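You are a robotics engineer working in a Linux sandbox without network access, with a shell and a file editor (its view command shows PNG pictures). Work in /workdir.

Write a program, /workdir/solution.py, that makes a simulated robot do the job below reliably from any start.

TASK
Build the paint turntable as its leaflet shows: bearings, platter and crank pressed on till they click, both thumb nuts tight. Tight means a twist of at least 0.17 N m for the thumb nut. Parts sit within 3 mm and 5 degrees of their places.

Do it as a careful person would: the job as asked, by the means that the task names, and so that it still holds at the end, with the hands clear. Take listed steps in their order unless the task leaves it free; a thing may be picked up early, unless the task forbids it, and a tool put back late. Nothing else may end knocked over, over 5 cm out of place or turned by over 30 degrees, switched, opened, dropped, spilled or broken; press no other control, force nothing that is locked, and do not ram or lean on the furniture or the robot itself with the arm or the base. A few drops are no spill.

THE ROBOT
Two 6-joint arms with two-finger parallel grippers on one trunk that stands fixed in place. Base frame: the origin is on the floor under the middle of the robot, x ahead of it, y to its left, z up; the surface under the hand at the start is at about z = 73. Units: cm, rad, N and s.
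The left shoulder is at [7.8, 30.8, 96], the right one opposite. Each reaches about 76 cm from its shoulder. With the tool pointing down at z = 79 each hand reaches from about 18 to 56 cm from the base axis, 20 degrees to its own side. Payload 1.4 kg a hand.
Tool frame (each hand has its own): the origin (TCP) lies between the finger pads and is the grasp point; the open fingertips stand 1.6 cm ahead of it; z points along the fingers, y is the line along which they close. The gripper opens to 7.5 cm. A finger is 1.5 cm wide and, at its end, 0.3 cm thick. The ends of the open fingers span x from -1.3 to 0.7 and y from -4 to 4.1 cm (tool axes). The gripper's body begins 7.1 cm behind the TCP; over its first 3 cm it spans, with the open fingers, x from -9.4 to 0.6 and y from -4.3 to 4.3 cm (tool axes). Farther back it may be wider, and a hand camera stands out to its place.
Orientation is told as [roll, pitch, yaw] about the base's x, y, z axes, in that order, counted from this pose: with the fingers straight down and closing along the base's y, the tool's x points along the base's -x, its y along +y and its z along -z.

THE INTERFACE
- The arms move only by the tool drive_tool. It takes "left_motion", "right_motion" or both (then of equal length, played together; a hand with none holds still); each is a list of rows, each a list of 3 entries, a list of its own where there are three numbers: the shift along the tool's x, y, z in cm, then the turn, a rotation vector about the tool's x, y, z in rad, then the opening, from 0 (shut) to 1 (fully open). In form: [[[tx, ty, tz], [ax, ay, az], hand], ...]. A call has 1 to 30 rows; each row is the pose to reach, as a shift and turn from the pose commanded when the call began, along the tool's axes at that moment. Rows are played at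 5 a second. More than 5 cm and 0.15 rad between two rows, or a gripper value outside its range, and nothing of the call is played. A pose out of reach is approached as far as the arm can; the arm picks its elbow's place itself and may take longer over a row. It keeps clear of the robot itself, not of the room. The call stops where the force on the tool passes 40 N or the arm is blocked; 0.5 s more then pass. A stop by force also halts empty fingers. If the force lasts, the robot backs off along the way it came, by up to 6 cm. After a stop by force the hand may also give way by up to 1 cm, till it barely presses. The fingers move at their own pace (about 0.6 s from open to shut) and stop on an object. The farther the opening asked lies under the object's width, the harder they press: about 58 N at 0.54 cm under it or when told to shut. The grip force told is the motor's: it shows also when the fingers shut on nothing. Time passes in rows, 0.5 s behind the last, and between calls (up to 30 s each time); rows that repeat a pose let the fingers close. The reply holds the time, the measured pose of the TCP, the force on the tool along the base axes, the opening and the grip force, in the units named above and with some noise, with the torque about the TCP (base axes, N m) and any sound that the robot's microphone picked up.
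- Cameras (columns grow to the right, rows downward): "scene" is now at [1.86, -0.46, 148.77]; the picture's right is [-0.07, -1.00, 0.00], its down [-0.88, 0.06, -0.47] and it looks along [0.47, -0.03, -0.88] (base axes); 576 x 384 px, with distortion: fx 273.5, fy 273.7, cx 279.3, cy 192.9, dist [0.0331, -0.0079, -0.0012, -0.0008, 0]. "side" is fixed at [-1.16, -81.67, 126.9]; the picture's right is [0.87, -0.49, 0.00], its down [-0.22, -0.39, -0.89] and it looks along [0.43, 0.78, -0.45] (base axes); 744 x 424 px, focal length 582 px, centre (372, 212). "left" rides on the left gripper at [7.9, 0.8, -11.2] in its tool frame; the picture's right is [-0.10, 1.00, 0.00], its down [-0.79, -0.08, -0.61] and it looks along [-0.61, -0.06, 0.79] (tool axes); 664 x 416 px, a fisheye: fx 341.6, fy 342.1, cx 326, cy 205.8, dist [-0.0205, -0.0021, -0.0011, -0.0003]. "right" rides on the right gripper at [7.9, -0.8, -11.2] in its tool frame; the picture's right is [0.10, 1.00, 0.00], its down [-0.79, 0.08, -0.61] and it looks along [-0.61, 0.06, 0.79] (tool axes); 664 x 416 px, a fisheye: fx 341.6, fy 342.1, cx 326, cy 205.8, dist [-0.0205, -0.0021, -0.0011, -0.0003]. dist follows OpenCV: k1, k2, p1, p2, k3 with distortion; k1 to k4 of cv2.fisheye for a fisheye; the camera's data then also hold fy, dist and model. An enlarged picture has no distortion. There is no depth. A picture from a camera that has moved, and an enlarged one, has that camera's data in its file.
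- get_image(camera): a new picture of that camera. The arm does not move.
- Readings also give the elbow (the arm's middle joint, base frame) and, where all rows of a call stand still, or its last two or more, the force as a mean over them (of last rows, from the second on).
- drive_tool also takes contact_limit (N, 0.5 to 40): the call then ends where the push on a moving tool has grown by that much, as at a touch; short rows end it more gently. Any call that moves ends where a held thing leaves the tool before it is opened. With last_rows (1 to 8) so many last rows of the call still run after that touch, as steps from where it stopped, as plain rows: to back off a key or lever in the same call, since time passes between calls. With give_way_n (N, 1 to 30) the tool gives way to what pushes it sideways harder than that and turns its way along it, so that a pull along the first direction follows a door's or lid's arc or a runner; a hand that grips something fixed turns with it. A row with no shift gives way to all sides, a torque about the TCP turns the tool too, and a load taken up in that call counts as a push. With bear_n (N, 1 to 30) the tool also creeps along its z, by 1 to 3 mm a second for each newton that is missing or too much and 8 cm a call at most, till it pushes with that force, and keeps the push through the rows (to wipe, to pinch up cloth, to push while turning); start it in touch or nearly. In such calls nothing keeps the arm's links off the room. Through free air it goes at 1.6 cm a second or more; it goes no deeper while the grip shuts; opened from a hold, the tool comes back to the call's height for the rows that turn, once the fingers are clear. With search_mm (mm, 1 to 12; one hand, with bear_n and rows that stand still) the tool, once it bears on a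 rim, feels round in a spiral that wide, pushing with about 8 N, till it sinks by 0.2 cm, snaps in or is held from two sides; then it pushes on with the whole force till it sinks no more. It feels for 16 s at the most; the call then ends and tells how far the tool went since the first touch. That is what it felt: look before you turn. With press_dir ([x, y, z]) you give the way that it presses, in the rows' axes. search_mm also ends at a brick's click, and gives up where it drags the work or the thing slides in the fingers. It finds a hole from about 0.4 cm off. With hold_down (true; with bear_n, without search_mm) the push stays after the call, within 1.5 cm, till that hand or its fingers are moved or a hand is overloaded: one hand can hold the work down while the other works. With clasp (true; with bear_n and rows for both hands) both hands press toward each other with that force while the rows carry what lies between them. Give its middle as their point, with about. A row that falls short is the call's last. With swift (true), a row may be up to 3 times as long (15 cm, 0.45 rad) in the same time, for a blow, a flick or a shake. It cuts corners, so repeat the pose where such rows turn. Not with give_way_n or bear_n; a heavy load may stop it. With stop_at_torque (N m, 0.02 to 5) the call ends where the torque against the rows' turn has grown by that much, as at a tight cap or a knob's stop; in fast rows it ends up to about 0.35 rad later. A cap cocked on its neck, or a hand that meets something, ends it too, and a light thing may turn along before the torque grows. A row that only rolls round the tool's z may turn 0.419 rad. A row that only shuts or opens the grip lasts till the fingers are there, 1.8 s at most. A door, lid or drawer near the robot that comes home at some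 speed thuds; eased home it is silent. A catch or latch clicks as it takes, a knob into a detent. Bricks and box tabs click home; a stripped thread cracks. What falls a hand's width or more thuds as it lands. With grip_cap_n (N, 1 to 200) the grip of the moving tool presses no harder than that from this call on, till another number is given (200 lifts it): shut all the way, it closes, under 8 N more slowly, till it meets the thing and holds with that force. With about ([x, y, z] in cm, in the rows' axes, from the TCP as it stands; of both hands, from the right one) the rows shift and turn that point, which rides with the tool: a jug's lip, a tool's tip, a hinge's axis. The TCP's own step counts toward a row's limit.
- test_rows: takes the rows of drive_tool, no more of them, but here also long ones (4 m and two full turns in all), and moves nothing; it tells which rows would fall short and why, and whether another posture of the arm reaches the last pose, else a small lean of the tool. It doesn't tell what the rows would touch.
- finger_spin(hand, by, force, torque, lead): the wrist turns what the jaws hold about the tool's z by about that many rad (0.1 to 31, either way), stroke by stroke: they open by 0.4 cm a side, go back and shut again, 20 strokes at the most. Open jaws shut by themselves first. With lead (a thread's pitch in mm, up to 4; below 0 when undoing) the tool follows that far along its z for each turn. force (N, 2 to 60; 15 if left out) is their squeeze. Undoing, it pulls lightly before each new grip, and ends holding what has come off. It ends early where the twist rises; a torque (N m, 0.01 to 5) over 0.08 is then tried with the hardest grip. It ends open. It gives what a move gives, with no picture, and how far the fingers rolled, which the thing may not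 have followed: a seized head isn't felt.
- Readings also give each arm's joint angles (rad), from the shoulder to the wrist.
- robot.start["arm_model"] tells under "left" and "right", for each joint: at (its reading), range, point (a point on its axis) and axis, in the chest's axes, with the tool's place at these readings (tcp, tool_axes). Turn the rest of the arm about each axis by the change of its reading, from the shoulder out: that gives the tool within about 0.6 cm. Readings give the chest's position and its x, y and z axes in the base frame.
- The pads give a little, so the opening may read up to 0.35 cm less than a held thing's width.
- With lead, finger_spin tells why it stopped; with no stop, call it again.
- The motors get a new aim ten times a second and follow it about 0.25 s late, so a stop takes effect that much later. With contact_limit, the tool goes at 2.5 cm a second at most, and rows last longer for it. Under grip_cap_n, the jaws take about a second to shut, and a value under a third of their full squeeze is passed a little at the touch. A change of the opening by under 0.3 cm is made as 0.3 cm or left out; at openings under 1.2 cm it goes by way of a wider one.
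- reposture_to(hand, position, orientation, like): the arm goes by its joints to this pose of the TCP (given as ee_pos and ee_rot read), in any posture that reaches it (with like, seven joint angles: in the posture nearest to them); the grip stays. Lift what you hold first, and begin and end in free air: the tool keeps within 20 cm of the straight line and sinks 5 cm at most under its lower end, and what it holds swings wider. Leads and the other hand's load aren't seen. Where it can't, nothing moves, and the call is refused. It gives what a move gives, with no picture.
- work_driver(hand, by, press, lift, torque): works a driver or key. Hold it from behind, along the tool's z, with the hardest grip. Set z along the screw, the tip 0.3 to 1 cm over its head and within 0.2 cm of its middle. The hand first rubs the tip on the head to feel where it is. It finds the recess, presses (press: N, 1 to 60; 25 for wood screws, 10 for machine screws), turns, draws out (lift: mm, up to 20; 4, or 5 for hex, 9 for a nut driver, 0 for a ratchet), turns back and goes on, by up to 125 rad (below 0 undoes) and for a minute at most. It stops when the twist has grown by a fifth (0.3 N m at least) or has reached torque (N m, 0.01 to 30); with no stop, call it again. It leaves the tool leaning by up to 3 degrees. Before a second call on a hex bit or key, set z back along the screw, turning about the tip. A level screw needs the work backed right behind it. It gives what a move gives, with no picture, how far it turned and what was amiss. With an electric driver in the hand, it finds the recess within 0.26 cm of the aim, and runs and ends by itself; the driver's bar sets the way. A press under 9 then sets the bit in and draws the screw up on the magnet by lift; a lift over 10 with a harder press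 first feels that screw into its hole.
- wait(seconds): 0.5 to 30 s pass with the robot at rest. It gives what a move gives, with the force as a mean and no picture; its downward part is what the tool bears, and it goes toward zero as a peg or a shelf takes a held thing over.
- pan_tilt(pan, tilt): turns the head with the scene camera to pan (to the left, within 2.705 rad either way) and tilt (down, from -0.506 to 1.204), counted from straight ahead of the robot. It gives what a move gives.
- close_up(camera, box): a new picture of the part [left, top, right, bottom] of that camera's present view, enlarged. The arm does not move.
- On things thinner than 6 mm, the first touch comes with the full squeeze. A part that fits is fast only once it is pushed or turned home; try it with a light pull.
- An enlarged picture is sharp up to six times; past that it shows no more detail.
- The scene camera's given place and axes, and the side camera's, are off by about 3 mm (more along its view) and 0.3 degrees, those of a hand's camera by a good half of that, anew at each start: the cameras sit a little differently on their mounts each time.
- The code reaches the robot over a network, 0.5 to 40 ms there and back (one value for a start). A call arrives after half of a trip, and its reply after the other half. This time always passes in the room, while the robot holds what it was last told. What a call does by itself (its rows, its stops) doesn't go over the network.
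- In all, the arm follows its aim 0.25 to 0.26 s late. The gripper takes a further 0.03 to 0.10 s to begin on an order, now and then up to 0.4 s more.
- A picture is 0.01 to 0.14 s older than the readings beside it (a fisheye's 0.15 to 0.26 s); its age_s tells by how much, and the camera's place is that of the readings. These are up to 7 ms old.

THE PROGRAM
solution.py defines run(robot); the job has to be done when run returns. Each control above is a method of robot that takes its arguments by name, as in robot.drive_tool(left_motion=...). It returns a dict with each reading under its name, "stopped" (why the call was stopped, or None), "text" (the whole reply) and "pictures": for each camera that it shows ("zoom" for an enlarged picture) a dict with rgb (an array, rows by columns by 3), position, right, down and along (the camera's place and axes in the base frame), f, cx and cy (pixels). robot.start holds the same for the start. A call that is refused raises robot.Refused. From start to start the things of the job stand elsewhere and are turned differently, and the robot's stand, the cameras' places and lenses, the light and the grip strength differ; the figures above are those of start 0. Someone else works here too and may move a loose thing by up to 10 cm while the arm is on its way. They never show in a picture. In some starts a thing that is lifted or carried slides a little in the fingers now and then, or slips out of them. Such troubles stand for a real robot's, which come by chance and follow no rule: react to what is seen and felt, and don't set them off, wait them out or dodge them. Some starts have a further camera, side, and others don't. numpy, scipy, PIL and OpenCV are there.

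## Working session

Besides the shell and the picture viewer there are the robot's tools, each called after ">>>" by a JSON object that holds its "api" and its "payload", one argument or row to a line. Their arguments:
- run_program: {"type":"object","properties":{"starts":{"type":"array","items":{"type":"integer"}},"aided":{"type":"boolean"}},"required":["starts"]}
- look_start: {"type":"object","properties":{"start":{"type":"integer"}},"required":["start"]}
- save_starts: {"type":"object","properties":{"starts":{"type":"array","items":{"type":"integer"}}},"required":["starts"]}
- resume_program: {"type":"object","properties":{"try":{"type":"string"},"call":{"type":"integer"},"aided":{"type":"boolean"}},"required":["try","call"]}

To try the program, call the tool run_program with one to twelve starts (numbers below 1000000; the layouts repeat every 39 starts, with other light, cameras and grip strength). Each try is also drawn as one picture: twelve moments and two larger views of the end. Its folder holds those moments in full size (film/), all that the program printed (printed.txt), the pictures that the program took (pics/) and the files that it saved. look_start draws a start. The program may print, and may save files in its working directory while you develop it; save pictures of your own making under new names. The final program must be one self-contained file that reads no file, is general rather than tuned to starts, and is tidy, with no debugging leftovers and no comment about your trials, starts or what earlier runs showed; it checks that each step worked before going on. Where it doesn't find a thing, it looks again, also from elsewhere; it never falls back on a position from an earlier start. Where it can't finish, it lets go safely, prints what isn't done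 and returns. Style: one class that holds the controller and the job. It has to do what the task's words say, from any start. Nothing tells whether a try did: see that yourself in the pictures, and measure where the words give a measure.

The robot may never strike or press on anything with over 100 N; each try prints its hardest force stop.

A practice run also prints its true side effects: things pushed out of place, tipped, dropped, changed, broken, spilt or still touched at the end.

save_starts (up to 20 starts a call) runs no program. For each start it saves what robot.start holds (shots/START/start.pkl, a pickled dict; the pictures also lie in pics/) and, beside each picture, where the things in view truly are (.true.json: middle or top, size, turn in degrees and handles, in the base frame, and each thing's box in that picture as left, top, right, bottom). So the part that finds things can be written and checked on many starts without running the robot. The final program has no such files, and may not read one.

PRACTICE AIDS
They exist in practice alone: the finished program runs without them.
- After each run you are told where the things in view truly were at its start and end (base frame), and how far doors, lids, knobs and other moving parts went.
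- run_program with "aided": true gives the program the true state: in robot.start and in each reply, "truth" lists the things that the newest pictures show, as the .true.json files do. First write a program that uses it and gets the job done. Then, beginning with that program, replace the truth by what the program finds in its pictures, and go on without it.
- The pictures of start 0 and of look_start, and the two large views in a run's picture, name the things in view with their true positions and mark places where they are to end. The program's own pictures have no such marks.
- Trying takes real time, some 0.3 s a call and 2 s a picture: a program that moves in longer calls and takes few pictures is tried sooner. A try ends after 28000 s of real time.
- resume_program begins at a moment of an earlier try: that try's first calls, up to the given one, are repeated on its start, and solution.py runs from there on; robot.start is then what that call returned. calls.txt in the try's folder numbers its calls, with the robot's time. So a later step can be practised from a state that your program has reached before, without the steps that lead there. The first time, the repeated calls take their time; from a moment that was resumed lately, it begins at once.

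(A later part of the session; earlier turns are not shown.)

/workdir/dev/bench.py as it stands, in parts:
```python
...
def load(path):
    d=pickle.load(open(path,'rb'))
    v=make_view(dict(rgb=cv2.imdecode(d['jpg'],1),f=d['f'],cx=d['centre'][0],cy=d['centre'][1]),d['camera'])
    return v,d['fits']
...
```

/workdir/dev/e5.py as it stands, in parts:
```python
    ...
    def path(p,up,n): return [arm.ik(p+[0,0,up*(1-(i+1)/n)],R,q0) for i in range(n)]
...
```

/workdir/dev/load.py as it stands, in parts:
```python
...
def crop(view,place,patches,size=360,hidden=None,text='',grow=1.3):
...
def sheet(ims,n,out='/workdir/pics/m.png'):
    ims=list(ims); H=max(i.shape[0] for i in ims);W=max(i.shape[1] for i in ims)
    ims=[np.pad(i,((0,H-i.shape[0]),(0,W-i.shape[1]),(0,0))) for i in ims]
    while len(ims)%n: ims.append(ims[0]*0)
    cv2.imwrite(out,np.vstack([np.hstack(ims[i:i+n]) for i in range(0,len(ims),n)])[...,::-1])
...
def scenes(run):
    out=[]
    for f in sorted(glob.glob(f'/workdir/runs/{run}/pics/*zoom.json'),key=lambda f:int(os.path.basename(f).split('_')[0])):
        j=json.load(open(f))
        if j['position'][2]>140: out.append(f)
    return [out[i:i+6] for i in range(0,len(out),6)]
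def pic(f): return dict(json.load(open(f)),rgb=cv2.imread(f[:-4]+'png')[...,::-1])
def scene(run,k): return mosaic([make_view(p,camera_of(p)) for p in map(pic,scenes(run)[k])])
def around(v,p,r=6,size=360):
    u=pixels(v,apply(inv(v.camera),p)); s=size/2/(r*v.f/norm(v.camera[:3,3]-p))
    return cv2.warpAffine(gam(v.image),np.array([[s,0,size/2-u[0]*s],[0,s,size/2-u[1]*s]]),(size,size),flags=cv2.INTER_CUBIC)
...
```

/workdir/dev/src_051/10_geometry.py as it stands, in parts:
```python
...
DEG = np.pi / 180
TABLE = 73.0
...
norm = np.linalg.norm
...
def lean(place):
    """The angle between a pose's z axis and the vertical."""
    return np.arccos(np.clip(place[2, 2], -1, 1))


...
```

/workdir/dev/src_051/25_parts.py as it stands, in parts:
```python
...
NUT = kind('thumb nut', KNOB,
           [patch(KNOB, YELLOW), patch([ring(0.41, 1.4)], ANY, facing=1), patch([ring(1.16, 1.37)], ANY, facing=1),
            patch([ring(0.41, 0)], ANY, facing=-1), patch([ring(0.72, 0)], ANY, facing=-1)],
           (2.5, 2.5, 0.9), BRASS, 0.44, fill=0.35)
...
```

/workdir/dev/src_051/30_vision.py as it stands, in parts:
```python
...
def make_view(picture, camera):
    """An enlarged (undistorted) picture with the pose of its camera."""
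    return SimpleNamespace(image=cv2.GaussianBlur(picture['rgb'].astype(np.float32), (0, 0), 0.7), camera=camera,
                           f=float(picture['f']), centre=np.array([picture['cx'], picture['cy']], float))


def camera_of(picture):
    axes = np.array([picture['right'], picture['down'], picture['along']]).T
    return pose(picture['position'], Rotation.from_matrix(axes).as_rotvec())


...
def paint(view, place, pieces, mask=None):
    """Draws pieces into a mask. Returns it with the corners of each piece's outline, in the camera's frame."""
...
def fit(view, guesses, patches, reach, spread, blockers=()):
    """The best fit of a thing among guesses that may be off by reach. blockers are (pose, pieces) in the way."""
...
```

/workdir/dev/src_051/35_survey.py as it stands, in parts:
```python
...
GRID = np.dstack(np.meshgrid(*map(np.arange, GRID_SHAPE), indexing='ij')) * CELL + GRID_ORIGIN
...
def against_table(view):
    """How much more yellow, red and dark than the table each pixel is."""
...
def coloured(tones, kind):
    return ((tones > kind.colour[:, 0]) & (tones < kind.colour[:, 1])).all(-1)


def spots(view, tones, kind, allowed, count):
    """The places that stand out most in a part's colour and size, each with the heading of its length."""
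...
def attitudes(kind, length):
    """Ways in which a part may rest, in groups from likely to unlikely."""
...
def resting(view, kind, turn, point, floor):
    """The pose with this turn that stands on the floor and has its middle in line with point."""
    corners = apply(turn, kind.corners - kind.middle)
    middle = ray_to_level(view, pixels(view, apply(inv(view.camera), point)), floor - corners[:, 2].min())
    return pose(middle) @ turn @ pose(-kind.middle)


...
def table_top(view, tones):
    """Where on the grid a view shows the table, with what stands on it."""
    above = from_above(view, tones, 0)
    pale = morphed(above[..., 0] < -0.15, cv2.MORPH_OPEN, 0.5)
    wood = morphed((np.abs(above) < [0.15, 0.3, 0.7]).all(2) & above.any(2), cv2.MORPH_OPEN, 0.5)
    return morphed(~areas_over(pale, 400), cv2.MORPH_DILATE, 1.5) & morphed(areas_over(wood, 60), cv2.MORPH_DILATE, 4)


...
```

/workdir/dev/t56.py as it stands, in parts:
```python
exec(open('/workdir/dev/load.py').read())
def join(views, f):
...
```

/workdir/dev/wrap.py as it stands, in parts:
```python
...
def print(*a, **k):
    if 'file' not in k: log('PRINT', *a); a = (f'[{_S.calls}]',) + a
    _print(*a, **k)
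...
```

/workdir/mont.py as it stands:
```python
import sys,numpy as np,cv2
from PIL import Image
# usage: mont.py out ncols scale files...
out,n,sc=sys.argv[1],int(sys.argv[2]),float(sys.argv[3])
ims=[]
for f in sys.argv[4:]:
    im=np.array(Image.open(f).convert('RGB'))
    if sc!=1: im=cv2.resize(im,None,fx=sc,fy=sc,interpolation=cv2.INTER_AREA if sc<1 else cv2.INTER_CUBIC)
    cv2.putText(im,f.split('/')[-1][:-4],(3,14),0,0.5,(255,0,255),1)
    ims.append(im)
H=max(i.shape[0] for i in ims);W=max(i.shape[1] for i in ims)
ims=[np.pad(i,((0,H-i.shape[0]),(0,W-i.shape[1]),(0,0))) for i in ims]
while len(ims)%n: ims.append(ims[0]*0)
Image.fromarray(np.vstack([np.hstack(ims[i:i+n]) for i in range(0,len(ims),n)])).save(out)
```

View /workdir/runs/051_start93/film.png

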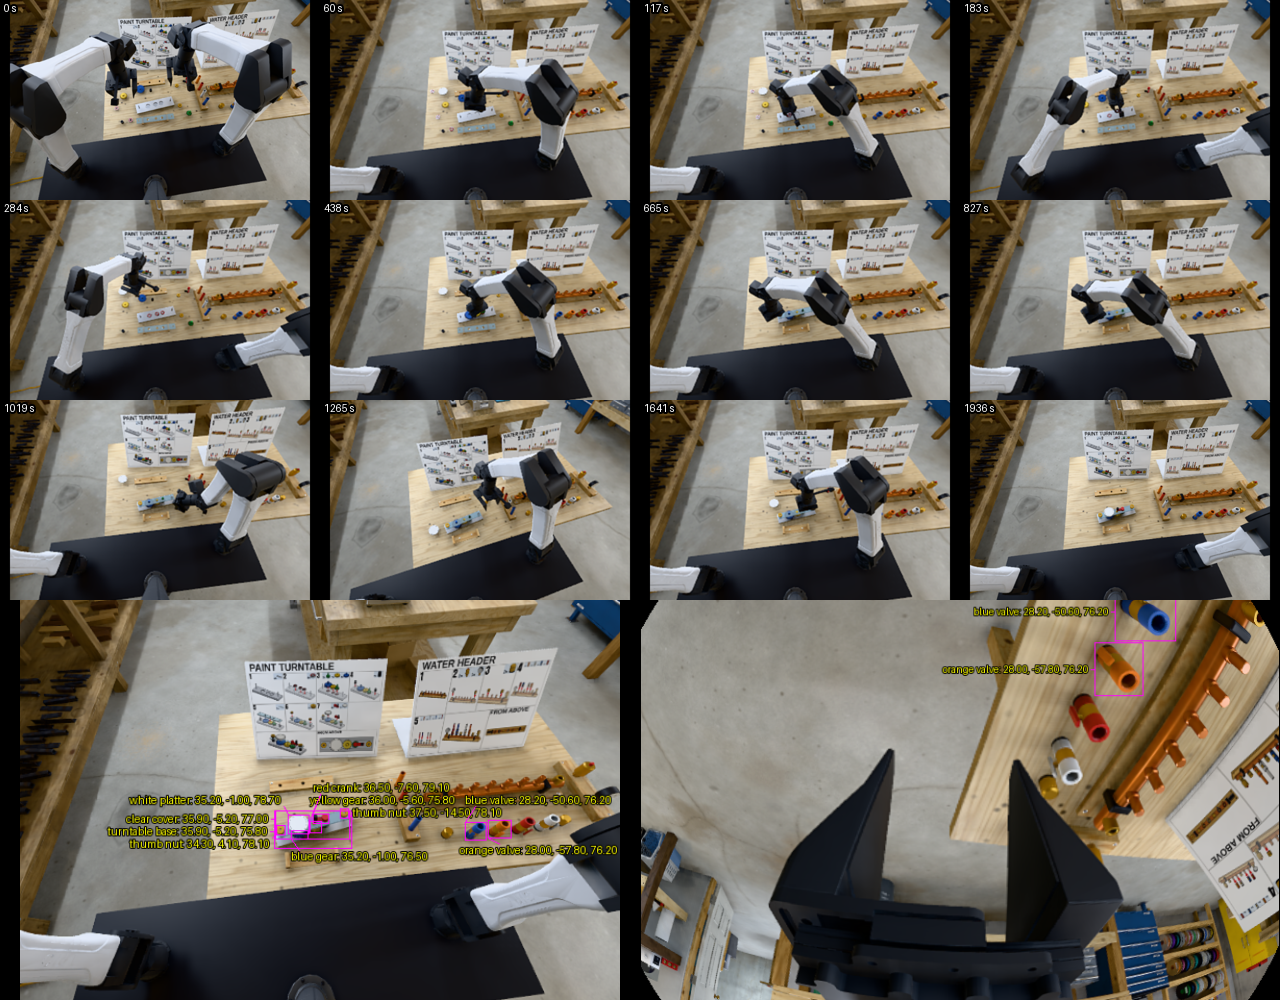

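```bash
cd /workdir && awk '{print}' runs/051_start93/calls.txt | grep -n "pan_tilt\|reposture" | head -30; ls runs/051_start93/pics | sed -n '1,12p'; ls runs/051_start93/pics | grep -v json | tr '\n' ' ' | cut -c1-6000
```

```text
3:3 9.0 s pan_tilt
707:707 940.7 s reposture_to
709:709 946.9 s pan_tilt
777:777 1048.5 s pan_tilt
805:805 1092.2 s pan_tilt
850:850 1163.8 s pan_tilt
857:857 1170.9 s pan_tilt
902:902 1242.1 s pan_tilt
909:909 1249.3 s pan_tilt
953:953 1320.2 s pan_tilt
960:960 1326.8 s pan_tilt
1001:1001 1390.4 s pan_tilt
1239:1239 1825.8 s pan_tilt
1266:1266 1865.7 s pan_tilt
000_left.json
000_left.png
000_right.json
000_right.png
000_scene.json
000_scene.png
000_side.json
000_side.png
005_zoom.json
005_zoom.png
006_zoom.json
006_zoom.png
000_left.png 000_right.png 000_scene.png 000_side.png 005_zoom.png 006_zoom.png 007_zoom.png 008_zoom.png 009_zoom.png 010_zoom.png 014_zoom.png 016_zoom.png 021_zoom.png 026_zoom.png 029_zoom.png 035_zoom.png 037_zoom.png 040_zoom.png 044_zoom.png 047_zoom.png 052_zoom.png 056_zoom.png 064_zoom.png 068_zoom.png 079_zoom.png 092_zoom.png 097_zoom.png 1001_zoom.png 1006_zoom.png 100_zoom.png 1016_zoom.png 1017_zoom.png 1018_zoom.png 1019_zoom.png 1020_zoom.png 1021_zoom.png 1023_zoom.png 1024_zoom.png 1025_zoom.png 1026_zoom.png 1027_zoom.png 1028_zoom.png 1034_zoom.png 1040_zoom.png 1044_zoom.png 1055_zoom.png 1065_zoom.png 1066_zoom.png 1067_zoom.png 1068_zoom.png 1069_zoom.png 1070_zoom.png 1073_zoom.png 1077_zoom.png 1091_zoom.png 1094_zoom.png 1098_zoom.png 1108_zoom.png 1112_zoom.png 1118_zoom.png 1121_zoom.png 1127_zoom.png 1134_zoom.png 113_zoom.png 1140_zoom.png 1146_zoom.png 1151_zoom.png 1156_zoom.png 1163_zoom.png 1168_zoom.png 1174_zoom.png 1180_zoom.png 1186_zoom.png 1199_zoom.png 1211_zoom.png 1224_zoom.png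 1238_zoom.png 1249_zoom.png 1252_zoom.png 1258_zoom.png 125_zoom.png 1261_zoom.png 1266_zoom.png 1270_zoom.png 1275_zoom.png 1286_zoom.png 1290_zoom.png 1298_zoom.png 1309_zoom.png 1310_zoom.png 1311_zoom.png 1312_zoom.png 1313_zoom.png 1314_zoom.png 1317_zoom.png 1321_zoom.png 1326_zoom.png 1336_zoom.png 1337_zoom.png 1338_zoom.png 1339_zoom.png 1340_zoom.png 1341_zoom.png 1346_zoom.png 1349_zoom.png 134_zoom.png 1354_zoom.png 1357_zoom.png 1365_zoom.png 1370_zoom.png 1380_zoom.png 1385_zoom.png 1389_zoom.png 1394_zoom.png 149_zoom.png 153_zoom.png 169_zoom.png 174_zoom.png 179_zoom.png 184_zoom.png 196_zoom.png 202_zoom.png 209_zoom.png 213_zoom.png 226_zoom.png 232_zoom.png 240_zoom.png 244_zoom.png 255_zoom.png 259_zoom.png 265_zoom.png 269_zoom.png 284_zoom.png 288_zoom.png 294_zoom.png 298_zoom.png 305_zoom.png 309_zoom.png 316_zoom.png 320_zoom.png 323_zoom.png 328_zoom.png 332_zoom.png 336_zoom.png 339_zoom.png 342_zoom.png 344_zoom.png 353_zoom.png 360_zoom.png 364_zoom.png 371_zoom.png 377_zoom.png 383_zoom.png 386_zoom.png 394_zoom.png 397_zoom.png 402_zoom.png 405_zoom.png 407_zoom.png 414_zoom.png 420_zoom.png 428_zoom.png 432_zoom.png 436_zoom.png 442_zoom.png 449_zoom.png 453_zoom.png 462_zoom.png 466_zoom.png 477_zoom.png 482_zoom.png 486_zoom.png 494_zoom.png 499_zoom.png 502_zoom.png 516_zoom.png 519_zoom.png 524_zoom.png 527_zoom.png 531_zoom.png 537_zoom.png 543_zoom.png 546_zoom.png 554_zoom.png 557_zoom.png 566_zoom.png 577_zoom.png 581_zoom.png 587_zoom.png 591_zoom.png 594_zoom.png 601_zoom.png 604_zoom.png 615_zoom.png 621_zoom.png 624_zoom.png 628_zoom.png 633_zoom.png 637_zoom.png 642_zoom.png 647_zoom.png 653_zoom.png 658_zoom.png 663_zoom.png 669_zoom.png 674_zoom.png 680_zoom.png 685_zoom.png 690_zoom.png 696_zoom.png 701_zoom.png 714_zoom.png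 728_zoom.png 740_zoom.png 752_zoom.png 755_zoom.png 766_zoom.png 767_zoom.png 768_zoom.png 769_zoom.png 770_zoom.png 771_zoom.png 774_zoom.png 777_zoom.png 783_zoom.png 789_zoom.png 793_zoom.png 826_zoom.png 836_zoom.png 837_zoom.png 838_zoom.png 839_zoom.png 840_zoom.png 841_zoom.png 845_zoom.png 848_zoom.png 854_zoom.png 865_zoom.png 866_zoom.png 867_zoom.png 868_zoom.png 869_zoom.png 870_zoom.png 873_zoom.png 876_zoom.png 880_zoom.png 884_zoom.png 887_zoom.png 890_zoom.png 895_zoom.png 901_zoom.png 911_zoom.png 912_zoom.png 913_zoom.png 914_zoom.png 915_zoom.png 916_zoom.png 918_zoom.png 919_zoom.png 920_zoom.png 921_zoom.png 922_zoom.png 923_zoom.png 926_zoom.png 929_zoom.png 932_zoom.png 938_zoom.png 941_zoom.png 945_zoom.png 949_zoom.png 954_zoom.png 964_zoom.png 965_zoom.png 966_zoom.png 967_zoom.png 968_zoom.png 969_zoom.png 971_zoom.png 972_zoom.png 973_zoom.png 974_zoom.png 975_zoom.png 976_zoom.png 979_zoom.png 983_zoom.png 986_zoom.png 991_zoom.png 994_zoom.png 997_zoom.png 
```

```bash
cd /workdir && cat src/30_vision.py; cat dev/load.py | head -60
```

```text
# ---------------------------------------------------------------- fitting a shape to a picture

def make_view(picture, camera):
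    """An enlarged (undistorted) picture with the pose of its camera."""
    return SimpleNamespace(image=cv2.GaussianBlur(picture['rgb'].astype(np.float32), (0, 0), 0.7), camera=camera,
                           f=float(picture['f']), centre=np.array([picture['cx'], picture['cy']], float))


def camera_of(picture):
    axes = np.array([picture['right'], picture['down'], picture['along']]).T
    return pose(picture['position'], Rotation.from_matrix(axes).as_rotvec())


def shrunk(view, factor):
    if factor > 0.8:
        return view
    image = cv2.resize(view.image, None, fx=factor, fy=factor, interpolation=cv2.INTER_AREA)
    return SimpleNamespace(image=image, camera=view.camera, f=view.f * factor,
                           centre=(view.centre + 0.5) * factor - 0.5)


def window(view, points, margin):
    """The part of a view that shows these points and so many cm around them."""
    points = apply(inv(view.camera), points)
    flat, size = pixels(view, points), np.array(view.image.shape[1::-1])
    pad = margin * view.f / max(np.median(points[:, 2]), 5) + 16
    low = np.clip(flat.min(0) - pad, 0, size - 32).astype(int)
    high = np.clip(flat.max(0) + pad, low + 32, size).astype(int)
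    return SimpleNamespace(image=view.image[low[1]:high[1], low[0]:high[0]], camera=view.camera, f=view.f,
                           centre=view.centre - low)


def pixels(view, points):
    """Where points given in the camera's frame appear."""
    return view.centre + view.f * points[..., :2] / np.maximum(points[..., 2:], 0.5)


def ray_to_level(view, pixel, height):
    """The point at this height that appears at this pixel."""
    ray = view.camera[:3, :3] @ np.r_[(pixel - view.centre) / view.f, 1]
    return view.camera[:3, 3] + ray * (height - view.camera[2, 3]) / ray[2]


def tone_of(colours, tone):
    """A weighted sum of the colours' logarithms; its steps do not depend on colour cast or exposure."""
    return np.log(colours + 12) @ np.asarray(tone, np.float32)


def sample(image, places):
    places = places.astype(np.float32)
    return cv2.remap(image, places[..., 0], places[..., 1], cv2.INTER_LINEAR, borderMode=cv2.BORDER_REPLICATE)


def paint(view, place, pieces, mask=None):
    """Draws pieces into a mask. Returns it with the corners of each piece's outline, in the camera's frame."""
    if mask is None:
        mask = np.zeros(view.image.shape[:2], np.uint8)
    to_camera, loops = inv(view.camera) @ place, []
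    for piece in pieces:
        corners = apply(to_camera, piece)
        flat = pixels(view, corners).astype(np.float32)
        order = cv2.convexHull(flat, returnPoints=False)[:, 0]
        cv2.fillConvexPoly(mask, np.round(flat[order] * 16).astype(np.int32), 1, cv2.LINE_8, 4)
        loops.append(corners[order])
    return mask, loops


def outline(view, place, patches, hidden=None):
    """Points on the visible borders of a thing's patches: camera-frame points, outward normals and tones."""
    height, width = view.image.shape[:2]
    found, eye = [np.zeros((0, 8))], apply(inv(place), view.camera[:3, 3])
    for patch in patches:
        if patch.facing * (eye - patch.pieces[0][0])[2] < 0.2 * abs(patch.facing) * norm(eye):
            continue
        mask, loops = paint(view, place, patch.pieces)
        begin, end = np.vstack(loops), np.vstack([np.roll(loop, -1, 0) for loop in loops])
        length = np.r_[0, np.cumsum(norm(end - begin, axis=1))]
        step = max(2.5 * np.median(begin[:, 2]) / view.f, length[-1] / (150 + 40 * len(loops)))
        along = np.arange(step / 2, length[-1], step)
        side = np.searchsorted(length, along) - 1
        share = (along - length[side]) / (length[side + 1] - length[side])
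        points = begin[side] + share[:, None] * (end - begin)[side]
        flat = pixels(view, points)
        tangent = pixels(view, points + 1e-3 * (end - begin)[side]) - flat
        normal = tangent[:, ::-1] * [1, -1] / (norm(tangent, axis=1, keepdims=True) + 1e-12)
        keep = (flat > 3).all(1) & (flat < [width - 4, height - 4]).all(1) & (points[:, 2] > 2)
        points, flat, normal = points[keep], flat[keep], normal[keep]
        cover = paint(view, place, patch.behind, None if hidden is None else hidden.copy())[0]
        outer, inner = (np.round(flat + shift * normal).astype(int)[:, ::-1].T for shift in (2, -2))
        keep = (mask[tuple(outer)] | cover[tuple(outer)] | cover[tuple(inner)]) == 0
        if patch.within:
            keep &= paint(view, place, patch.within)[0][tuple(inner)] > 0
        found.append(np.c_[points, normal, np.tile(patch.tone, (len(points), 1))][keep])
    found = np.vstack(found)
    return found[:, :3], found[:, 3:5], found[:, 5:]


def find_edges(view, flat, normal, tones, reach):
    """For each border point, the offset along its normal of the best edge and that edge's strength (0 to 1)."""
    offsets = np.arange(-reach - 2, reach + 2.01, 0.5)
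    colours = sample(view.image, flat[:, None] + offsets[:, None] * normal[:, None])
    tone = np.einsum('ijk,ik->ij', np.log(colours + 12), tones)
    slope = norm(colours[:, 2:-4] - colours[:, 4:-2], axis=2) + norm(colours[:, 1:-5] - colours[:, 5:-1], axis=2)
    drop = np.maximum(tone[:, :-6] - tone[:, 6:], 0)
    drop = np.where(tones.any(1)[:, None], drop, slope / 250)
    strength = drop / (drop + 0.12) * slope / (slope + 12)
    offsets = offsets[3:-3]
    peak = (slope[:, 1:-1] >= slope[:, :-2]) & (slope[:, 1:-1] > slope[:, 2:])
    best = np.argmax(peak * (strength * np.exp(-0.5 * (offsets / reach) ** 2))[:, 1:-1], 1) + 1
    rows = np.arange(len(flat))
    before, top, after = (slope[rows, best + k] for k in (-1, 0, 1))
    fine = np.clip(0.5 * (before - after) / np.minimum(before - 2 * top + after, -1e-6), -1, 1)
    return offsets[best] + 0.5 * fine, strength[rows, best] * peak[rows, best - 1]


def refine(view, place, patches, prior, spread, hidden=None, reaches=(5, 3, 2, 2)):
    """Moves a pose until the outline lies on the picture's edges, weighed against a prior pose.

    spread holds the prior's standard deviations along and about its own axes.
    Returns the pose, the share of the outline that edges bear out, and the number of border points seen.
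    """
    score, count = 0.0, 0
    for reach in reaches:
        points, normal, tones = outline(view, place, patches, hidden)
        if len(points) < 12:
            return place, 0.0, 0
        offset, strength = find_edges(view, pixels(view, points), normal, tones, reach)
        goal = (pixels(view, points) * normal).sum(1) + offset
        local = apply(inv(place) @ view.camera, points)
        for _ in range(4):
            to_camera = inv(view.camera) @ place
            points = apply(to_camera, local)
            miss = goal - (pixels(view, points) * normal).sum(1)
            pull = np.c_[normal, -(normal * points[:, :2]).sum(1) / points[:, 2]] * (view.f / points[:, 2:])
            pull = pull @ to_camera[:3, :3]
            jacobian = np.c_[pull, np.cross(local, pull)]
            weight = strength / (1 + (miss / (0.3 * reach)) ** 2) / (0.4 * reach ** 2)
            stiffness = 1 / np.asarray(spread) ** 2
            step = np.linalg.solve(jacobian.T @ (jacobian * weight[:, None]) + np.diag(stiffness),
                                   jacobian.T @ (weight * miss) - stiffness * twist(inv(prior) @ place))
            place = place @ pose(step[:3], step[3:])
        score, count = float(np.mean(strength * np.exp(-0.5 * (miss / 0.9) ** 2))), len(points)
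    return place, score, count


def slide(view, place, patches, reach, hidden=None):
    """The shift across the line of sight, up to reach, that puts the outline best on the picture's edges."""
    points, normal, tones = outline(view, place, patches, hidden)
    if len(points) < 12:
        return place, 0.0
    depth = np.median(points[:, 2])
    span = int(reach * view.f / depth) + 1
    flat = np.round(pixels(view, points)).astype(int)
    low, high = flat.min(0), flat.max(0) + 1
    pad = span + 3
    around = cv2.copyMakeBorder(view.image, pad, pad, pad, pad, cv2.BORDER_REPLICATE)
    around = cv2.GaussianBlur(around[low[1]:high[1] + 2 * pad, low[0]:high[0] + 2 * pad], (0, 0), 0.9)
    total = np.zeros((2 * span + 1, 2 * span + 1), np.float32)
    for tone in np.unique(tones[tones.any(1)], axis=0):
        shade = tone_of(around, tone)
        field = np.dstack([cv2.Sobel(shade, -1, 1, 0), cv2.Sobel(shade, -1, 0, 1)])[3:-3, 3:-3]
        field /= norm(field, axis=2, keepdims=True) + 0.25
        template = np.zeros((high[1] - low[1], high[0] - low[0], 2), np.float32)
        chosen = (tones == tone).all(1)
        np.add.at(template, tuple((flat[chosen] - low)[:, ::-1].T), -normal[chosen])
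        total += cv2.matchTemplate(field, template, cv2.TM_CCORR) / len(points)
    shifts = np.arange(-span, span + 1)
    total *= 1 - 0.15 * (shifts ** 2 + shifts[:, None] ** 2) / span ** 2
    _, score, _, best = cv2.minMaxLoc(total)
    shift = view.camera[:3, :3] @ np.r_[(np.array(best) - span) * depth / view.f, 0]
    return pose(shift) @ place, score


def seen_aside(view, place, shifted):
    """A pose swung about the camera till it appears where the shifted one does."""
    first, second = (each[:3, 3] - view.camera[:3, 3] for each in (place, shifted))
    swing = pose(view.camera[:3, 3], np.cross(first / norm(first), second / norm(second)))
    return swing @ pose(-view.camera[:3, 3]) @ place


def distinct(found, corners):
    """Fits from the best down, without those that repeat a better one or score under half of the best."""
    found, kept = sorted(found, key=lambda entry: -entry[1]), []
    for entry in found:
        new = all(np.abs(apply(entry[0] - other[0], corners)).max() > 0.05 for other in kept)
        if new and entry[1] >= found[0][1] / 2:
            kept.append(entry)
    return kept


def fit(view, guesses, patches, reach, spread, blockers=()):
    """The best fit of a thing among guesses that may be off by reach. blockers are (pose, pieces) in the way."""
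    depth = apply(inv(view.camera), guesses[0][:3, 3])[2]
    corners = np.vstack([piece for patch in patches for piece in patch.pieces])
    view = window(view, np.vstack([apply(guess, corners) for guess in guesses]), reach + 0.3)
    levels = [shrunk(view, depth / view.f / size) for size in (0.07, 0.035, 0.018)]
    masks = []
    for each in levels:
        mask = np.zeros(each.image.shape[:2], np.uint8)
        for place, pieces in blockers:
            paint(each, place, pieces, mask)
        margin = 2 * int(0.08 * each.f / depth + 1) + 1
        masks.append(cv2.dilate(mask, np.ones((margin, margin), np.uint8)))
    slid = sorted(((*slide(levels[0], guess, patches, reach, masks[0]), guess) for guess in guesses),
                  key=lambda entry: -entry[1])
    starts = [(place, guess, (4, 2.5, 2)) for place, _, guess in slid[:4]]
    if norm(np.ptp(corners, axis=0)) * max(spread[3:]) > 0.9:
        starts += [(start, guess, reaches) for place, guess, _ in starts
                   for start in (place, seen_aside(view, guess, place))
                   for reaches in ((8, 6, 4, 3, 2), (14, 11, 8, 6, 4, 3, 2))]
    starts.append((guesses[0], guesses[0], (4, 2.5, 2)))
    found = [(*refine(levels[0], place, patches, guess, spread, masks[0], reaches), guess)
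             for place, guess, reaches in starts]
    for k in (1, 2):
        if levels[k].f > levels[k - 1].f:
            found = [(*refine(levels[k], place, patches, guess, spread, masks[k], (3, 2, 2)), guess)
                     for place, _, _, guess in distinct(found, corners)[:5 - 2 * k]]
    place, score, count, _ = max(found, key=lambda entry: entry[1])
    return SimpleNamespace(place=place, score=score, count=count)


def mosaic(views):
    """Joins views from about one place into one along the first, with 12 pixels a cm at the table's middle."""
    marks = ring(10, TABLE, 45, corners=4)
    camera = views[0].camera
    joined = SimpleNamespace(camera=camera, f=12 * norm(camera[:3, 3] - marks.mean(0)), centre=np.zeros(2))

    def warp(view):
        return cv2.getPerspectiveTransform(*(pixels(each, apply(inv(each.camera), marks)).astype(np.float32)
                                             for each in (view, joined)))

    square = np.array([[[0, 0], [1, 0], [0, 1], [1, 1.0]]])
    corners = np.vstack([cv2.perspectiveTransform(square * view.image.shape[1::-1], warp(view))[0] for view in views])
    low, high = np.clip([corners.min(0), corners.max(0)], -1.4 * joined.f, 1.4 * joined.f)
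    joined.centre, size = -low, tuple(int(extent) for extent in high - low)
    total = np.zeros(size[::-1] + (4,), np.float32)
    for view in views:
        rows, columns = (np.minimum(np.arange(n), np.arange(n)[::-1]) for n in view.image.shape[:2])
        inland = np.outer(rows, columns).astype(np.float32)
        tile = cv2.warpPerspective(np.dstack([view.image, inland]), warp(view), size)
        np.copyto(total, tile, where=tile[..., 3:] > total[..., 3:])
    joined.image = total[..., :3].copy()
    return joined
import glob,pickle,time,sys,os
for _f in sorted(glob.glob('/workdir/src/*.py')): exec(compile(open(_f).read(),_f,'exec')) if os.path.basename(_f)<'50' else None
exec(compile(''.join(open(_f).read() for _f in sorted(glob.glob('/workdir/src/[5-9]*.py'))),'cls','exec'))
sys.path.insert(0,'/workdir')
from summ2 import things_of
np.set_printoptions(precision=2,suppress=True,linewidth=170)
def dec(p):
    p=dict(p); p['rgb']=cv2.imdecode(p['png'],1); return p
def rec_of(s): return pickle.load(open(sorted(glob.glob(f'/workdir/runs/01[5-9]_start{s}/rec.pkl'))[-1],'rb'))
def gam(im): return (255*(np.clip(im,0,255)/255)**.8).astype(np.uint8)
def dots(im,u,col=(255,0,255),r=10):
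    for p in u:
        if np.abs(p).max()<5000: cv2.circle(im,tuple(np.round(p*16).astype(int)),r,col,-1,cv2.LINE_AA,4)
    return im
def crop(view,place,patches,size=360,hidden=None,text='',grow=1.3):
    u=pixels(view,outline(view,place,patches)[0])
    if len(u)==0: u=np.array([[0,0],view.image.shape[1::-1]])
    c=(u.min(0)+u.max(0))/2; s=(u.max(0)-u.min(0)).max()*grow+10; sc=size/s
    M=np.array([[sc,0,size/2-c[0]*sc],[0,sc,size/2-c[1]*sc]])
    im=cv2.warpAffine(gam(view.image),M,(size,size),flags=cv2.INTER_CUBIC)
    u=pixels(view,outline(view,place,patches,hidden)[0]); dots(im,u*sc+M[:,2],r=8)
    for i,t in enumerate(text.split('\n')): cv2.putText(im,t,(3,13+14*i),0,.42,(0,0,0),3);cv2.putText(im,t,(3,13+14*i),0,.42,(255,255,0),1)
    return im
def sheet(ims,n,out='/workdir/pics/m.png'):
    ims=list(ims); H=max(i.shape[0] for i in ims);W=max(i.shape[1] for i in ims)
    ims=[np.pad(i,((0,H-i.shape[0]),(0,W-i.shape[1]),(0,0))) for i in ims]
    while len(ims)%n: ims.append(ims[0]*0)
    cv2.imwrite(out,np.vstack([np.hstack(ims[i:i+n]) for i in range(0,len(ims),n)])[...,::-1])
import json
def scenes(run):
    out=[]
    for f in sorted(glob.glob(f'/workdir/runs/{run}/pics/*zoom.json'),key=lambda f:int(os.path.basename(f).split('_')[0])):
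        j=json.load(open(f))
        if j['position'][2]>140: out.append(f)
    return [out[i:i+6] for i in range(0,len(out),6)]
def pic(f): return dict(json.load(open(f)),rgb=cv2.imread(f[:-4]+'png')[...,::-1])
def scene(run,k): return mosaic([make_view(p,camera_of(p)) for p in map(pic,scenes(run)[k])])
def around(v,p,r=6,size=360):
    u=pixels(v,apply(inv(v.camera),p)); s=size/2/(r*v.f/norm(v.camera[:3,3]-p))
    return cv2.warpAffine(gam(v.image),np.array([[s,0,size/2-u[0]*s],[0,s,size/2-u[1]*s]]),(size,size),flags=cv2.INTER_CUBIC)
class _U(pickle.Unpickler):
    def persistent_load(s,n): return {k.name:k for k in KIT}[n]
def builder(path):
    b=Builder.__new__(Builder); vars(b).update(_U(open('/workdir/runs/'+path+'.pkl','rb')).load())
    for a in b.arms: a.berth=0; a.stops=getattr(a,'stops',a.limits)
    b.tried=getattr(b,'tried',[]); b.absent=[]
    return b
```

```bash
cd /workdir && P=runs/051_start93/pics && python mont.py pics/m.png 4 0.48 $P/752_zoom.png $P/755_zoom.png $P/766_zoom.png $P/770_zoom.png $P/774_zoom.png $P/777_zoom.png $P/783_zoom.png $P/789_zoom.png $P/793_zoom.png $P/826_zoom.png $P/845_zoom.png $P/848_zoom.png && sed -n 670,780p runs/051_start93/calls.txt | awk '{printf "%s:%s:%s ", $1,$2,substr($4,1,5)}'
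```

```text
670:889.4:drive 671:890.4:wait 672:891.4:wait 673:891.4:close 674:893.3:drive 675:894.6:drive 676:897.2:drive 677:899.0:drive 678:900.7:drive 679:902.6:drive 680:904.4:drive 681:905.7:drive 682:910.0:drive 683:911.0:wait 684:912.0:wait 685:912.0:close 686:913.9:drive 687:915.9:drive 688:917.0:drive 689:918.1:drive 690:919.4:drive 691:920.5:drive 692:921.9:drive 693:923.2:drive 694:926.1:drive 695:927.1:wait 696:927.1:close 697:928.9:drive 698:929.9:wait 699:929.9:close 700:931.2:drive 701:932.4:drive 702:933.7:drive 703:936.0:drive 704:937.3:drive 705:939.0:drive 706:940.0:wait 707:940.7:repos 708:945.9:drive 709:946.9:pan_t 710:946.9:close 711:947.0:close 712:947.0:close 713:947.0:close 714:947.0:close 715:947.0:close 716:955.5:drive 717:956.5:wait 718:956.5:close 719:961.7:drive 720:962.7:wait 721:962.7:close 722:968.1:drive 723:974.7:drive 724:975.8:drive 725:976.8:wait 726:976.9:close 727:984.0:drive 728:984.9:drive 729:990.3:drive 730:991.3:wait 731:992.3:wait 732:992.3:close 733:993.4:drive 734:995.9:drive 735:996.9:wait 736:996.9:close 737:998.7:drive 738:999.8:drive 739:1000.7:drive 740:1001.7:drive 741:1002.6:drive 742:1003.5:drive 743:1004.5:drive 744:1005.4:drive 745:1006.3:drive 746:1007.4:drive 747:1008.5:drive 748:1009.5:drive 749:1010.4:drive 750:1011.3:drive 751:1012.2:drive 752:1013.1:drive 753:1014.1:drive 754:1015.0:drive 755:1016.1:drive 756:1017.3:drive 757:1018.2:drive 758:1019.1:drive 759:1020.0:drive 760:1021.0:drive 761:1021.9:drive 762:1022.8:drive 763:1023.7:drive 764:1024.8:drive 765:1026.2:drive 766:1028.1:drive 767:1029.1:wait 768:1029.1:close 769:1033.5:drive 770:1035.4:drive 771:1036.6:drive 772:1037.5:drive 773:1038.6:drive 774:1039.9:drive 775:1042.1:drive 776:1047.4:drive 777:1048.5:pan_t 778:1048.5:close 779:1048.5:close 780:1048.5:close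 
```

View /workdir/pics/m.png

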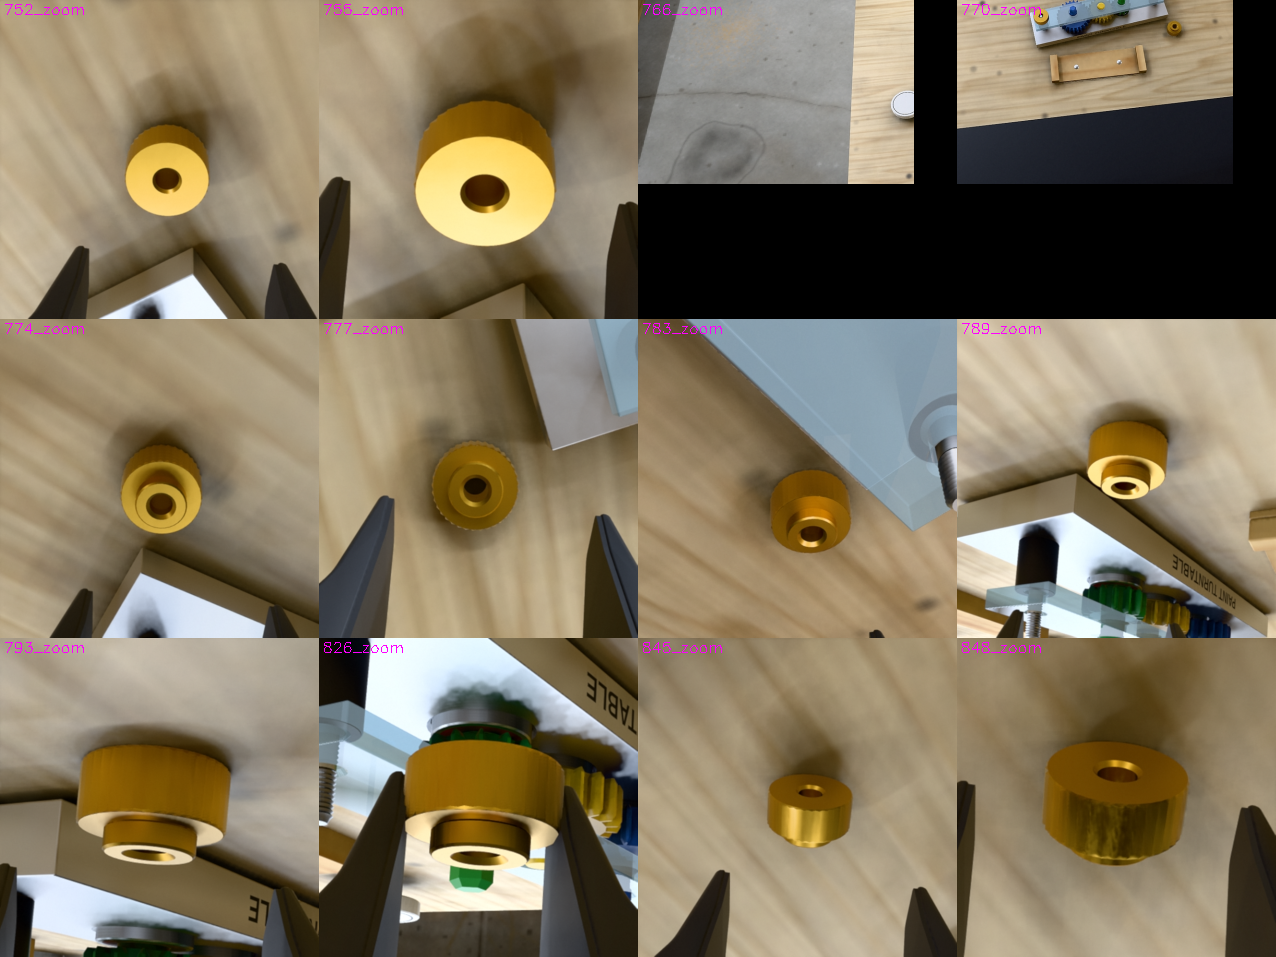

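```bash
cd /workdir && P=runs/051_start93/pics && cat > /tmp/a.py <<'EOF'
exec(open('/workdir/dev/load.py').read())
run='051_start93'
S=scenes(run); print([os.path.basename(s[0]) for s in S])
ims=[]
for k in range(2,len(S)-2):
    v=scene(run,k); im=around(v,np.array([38,-10,73.]),24,420); cv2.putText(im,os.path.basename(S[k][0]),(3,14),0,.5,(255,0,255),1); ims.append(im)
sheet(ims,3)
EOF
python /tmp/a.py
```

```text
['005_zoom.json', '766_zoom.json', '836_zoom.json', '865_zoom.json', '911_zoom.json', '918_zoom.json', '964_zoom.json', '971_zoom.json', '1016_zoom.json', '1023_zoom.json', '1065_zoom.json', '1309_zoom.json', '1336_zoom.json']
```

View /workdir/pics/m.png

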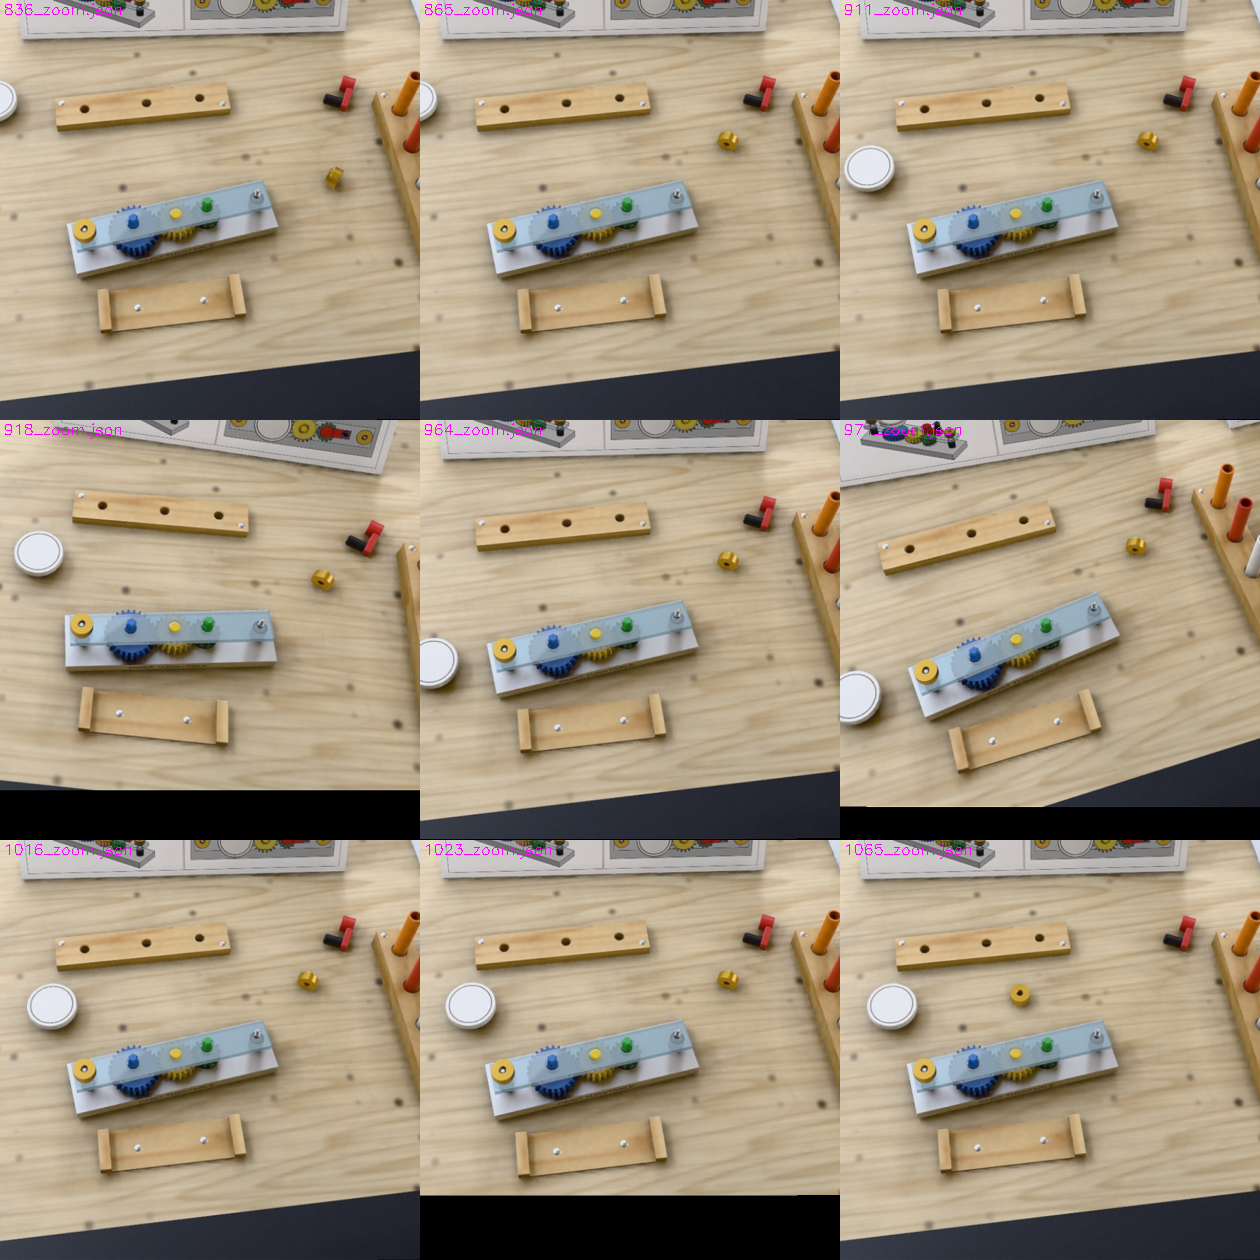

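```bash
cd /workdir && cat > dev/t60.py <<'EOF'
exec(open('/workdir/dev/load.py').read())
run='051_start93'
ims=[]
views=[(os.path.basename(scenes(run)[k][0]),scene(run,k)) for k in range(2,10)]
for n in (873,876,880,884,887,926,929,932,938,941):
    p=pic(f'/workdir/runs/{run}/pics/{n}_zoom.json'); views.append((str(n),make_view(p,camera_of(p))))
for name,v in views:
    tones=against_table(v)
    allowed = table_top(v, tones) & (norm(GRID-[45.5,-22],axis=2)<7)
    sp=spots(v,tones,NUT,allowed,1)
    if not sp: print(name,'no spot'); continue
    point,length=sp[0]; res=[]
    for turns in attitudes(NUT,length):
        guesses=[resting(v,NUT,t,point,TABLE) for t in turns]; tip=0.1 if len(turns)>2 else 0.02
        m=fit(v,guesses,NUT.patches,1.2,[.8,.8,.8,tip,tip,.1]); inside=paint(v,m.place,NUT.patches[0].pieces)[0]
        res.append((round(m.score,2),round(coloured(tones[inside>0],NUT).mean(),2),round(lean(m.place)/DEG)))
    print(name,point,res)
    ims.append(crop(v,m.place,NUT.patches,250,text=f'{name} {m.score:.2f}',grow=1.6))
sheet(ims,5)
EOF
python dev/t60.py
```

```text
836_zoom.json [ 39.75 -24.75  73.9 ] [(0.31, np.float64(0.8), 0), (0.29, np.float64(0.8), 180), (0.69, np.float64(0.98), 92)]
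865_zoom.json [ 45.25 -22.75  73.9 ] [(0.4, np.float64(0.88), 0), (0.43, np.float64(0.9), 180), (0.41, np.float64(0.89), 93)]
911_zoom.json [ 45.25 -22.75  73.9 ] [(0.4, np.float64(0.88), 0), (0.43, np.float64(0.9), 180), (0.41, np.float64(0.89), 93)]
918_zoom.json [ 45.   -22.75  73.9 ] [(0.4, np.float64(0.88), 0), (0.41, np.float64(0.89), 180), (0.37, np.float64(0.88), 90)]
964_zoom.json [ 45.25 -22.75  73.9 ] [(0.39, np.float64(0.89), 0), (0.43, np.float64(0.88), 180), (0.4, np.float64(0.89), 94)]
971_zoom.json [ 45.25 -22.75  73.9 ] [(0.38, np.float64(0.88), 0), (0.43, np.float64(0.88), 180), (0.4, np.float64(0.88), 94)]
1016_zoom.json [ 45.25 -22.75  73.9 ] [(0.4, np.float64(0.89), 0), (0.43, np.float64(0.89), 180), (0.43, np.float64(0.87), 86)]
1023_zoom.json [ 45.   -22.75  73.9 ] [(0.4, np.float64(0.88), 0), (0.42, np.float64(0.89), 180), (0.54, np.float64(0.96), 93)]
873 no spot
876 [ 43.5  -22.25  73.9 ] [(0.31, np.float64(0.87), 0), (0.28, np.float64(0.88), 180), (0.27, np.float64(0.93), 90)]
880 no spot
884 no spot
887 no spot
926 no spot
929 [ 43.5  -22.25  73.9 ] [(0.31, np.float64(0.86), 0), (0.28, np.float64(0.86), 180), (0.3, np.float64(0.93), 89)]
932 no spot
938 no spot
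941 no spot
```

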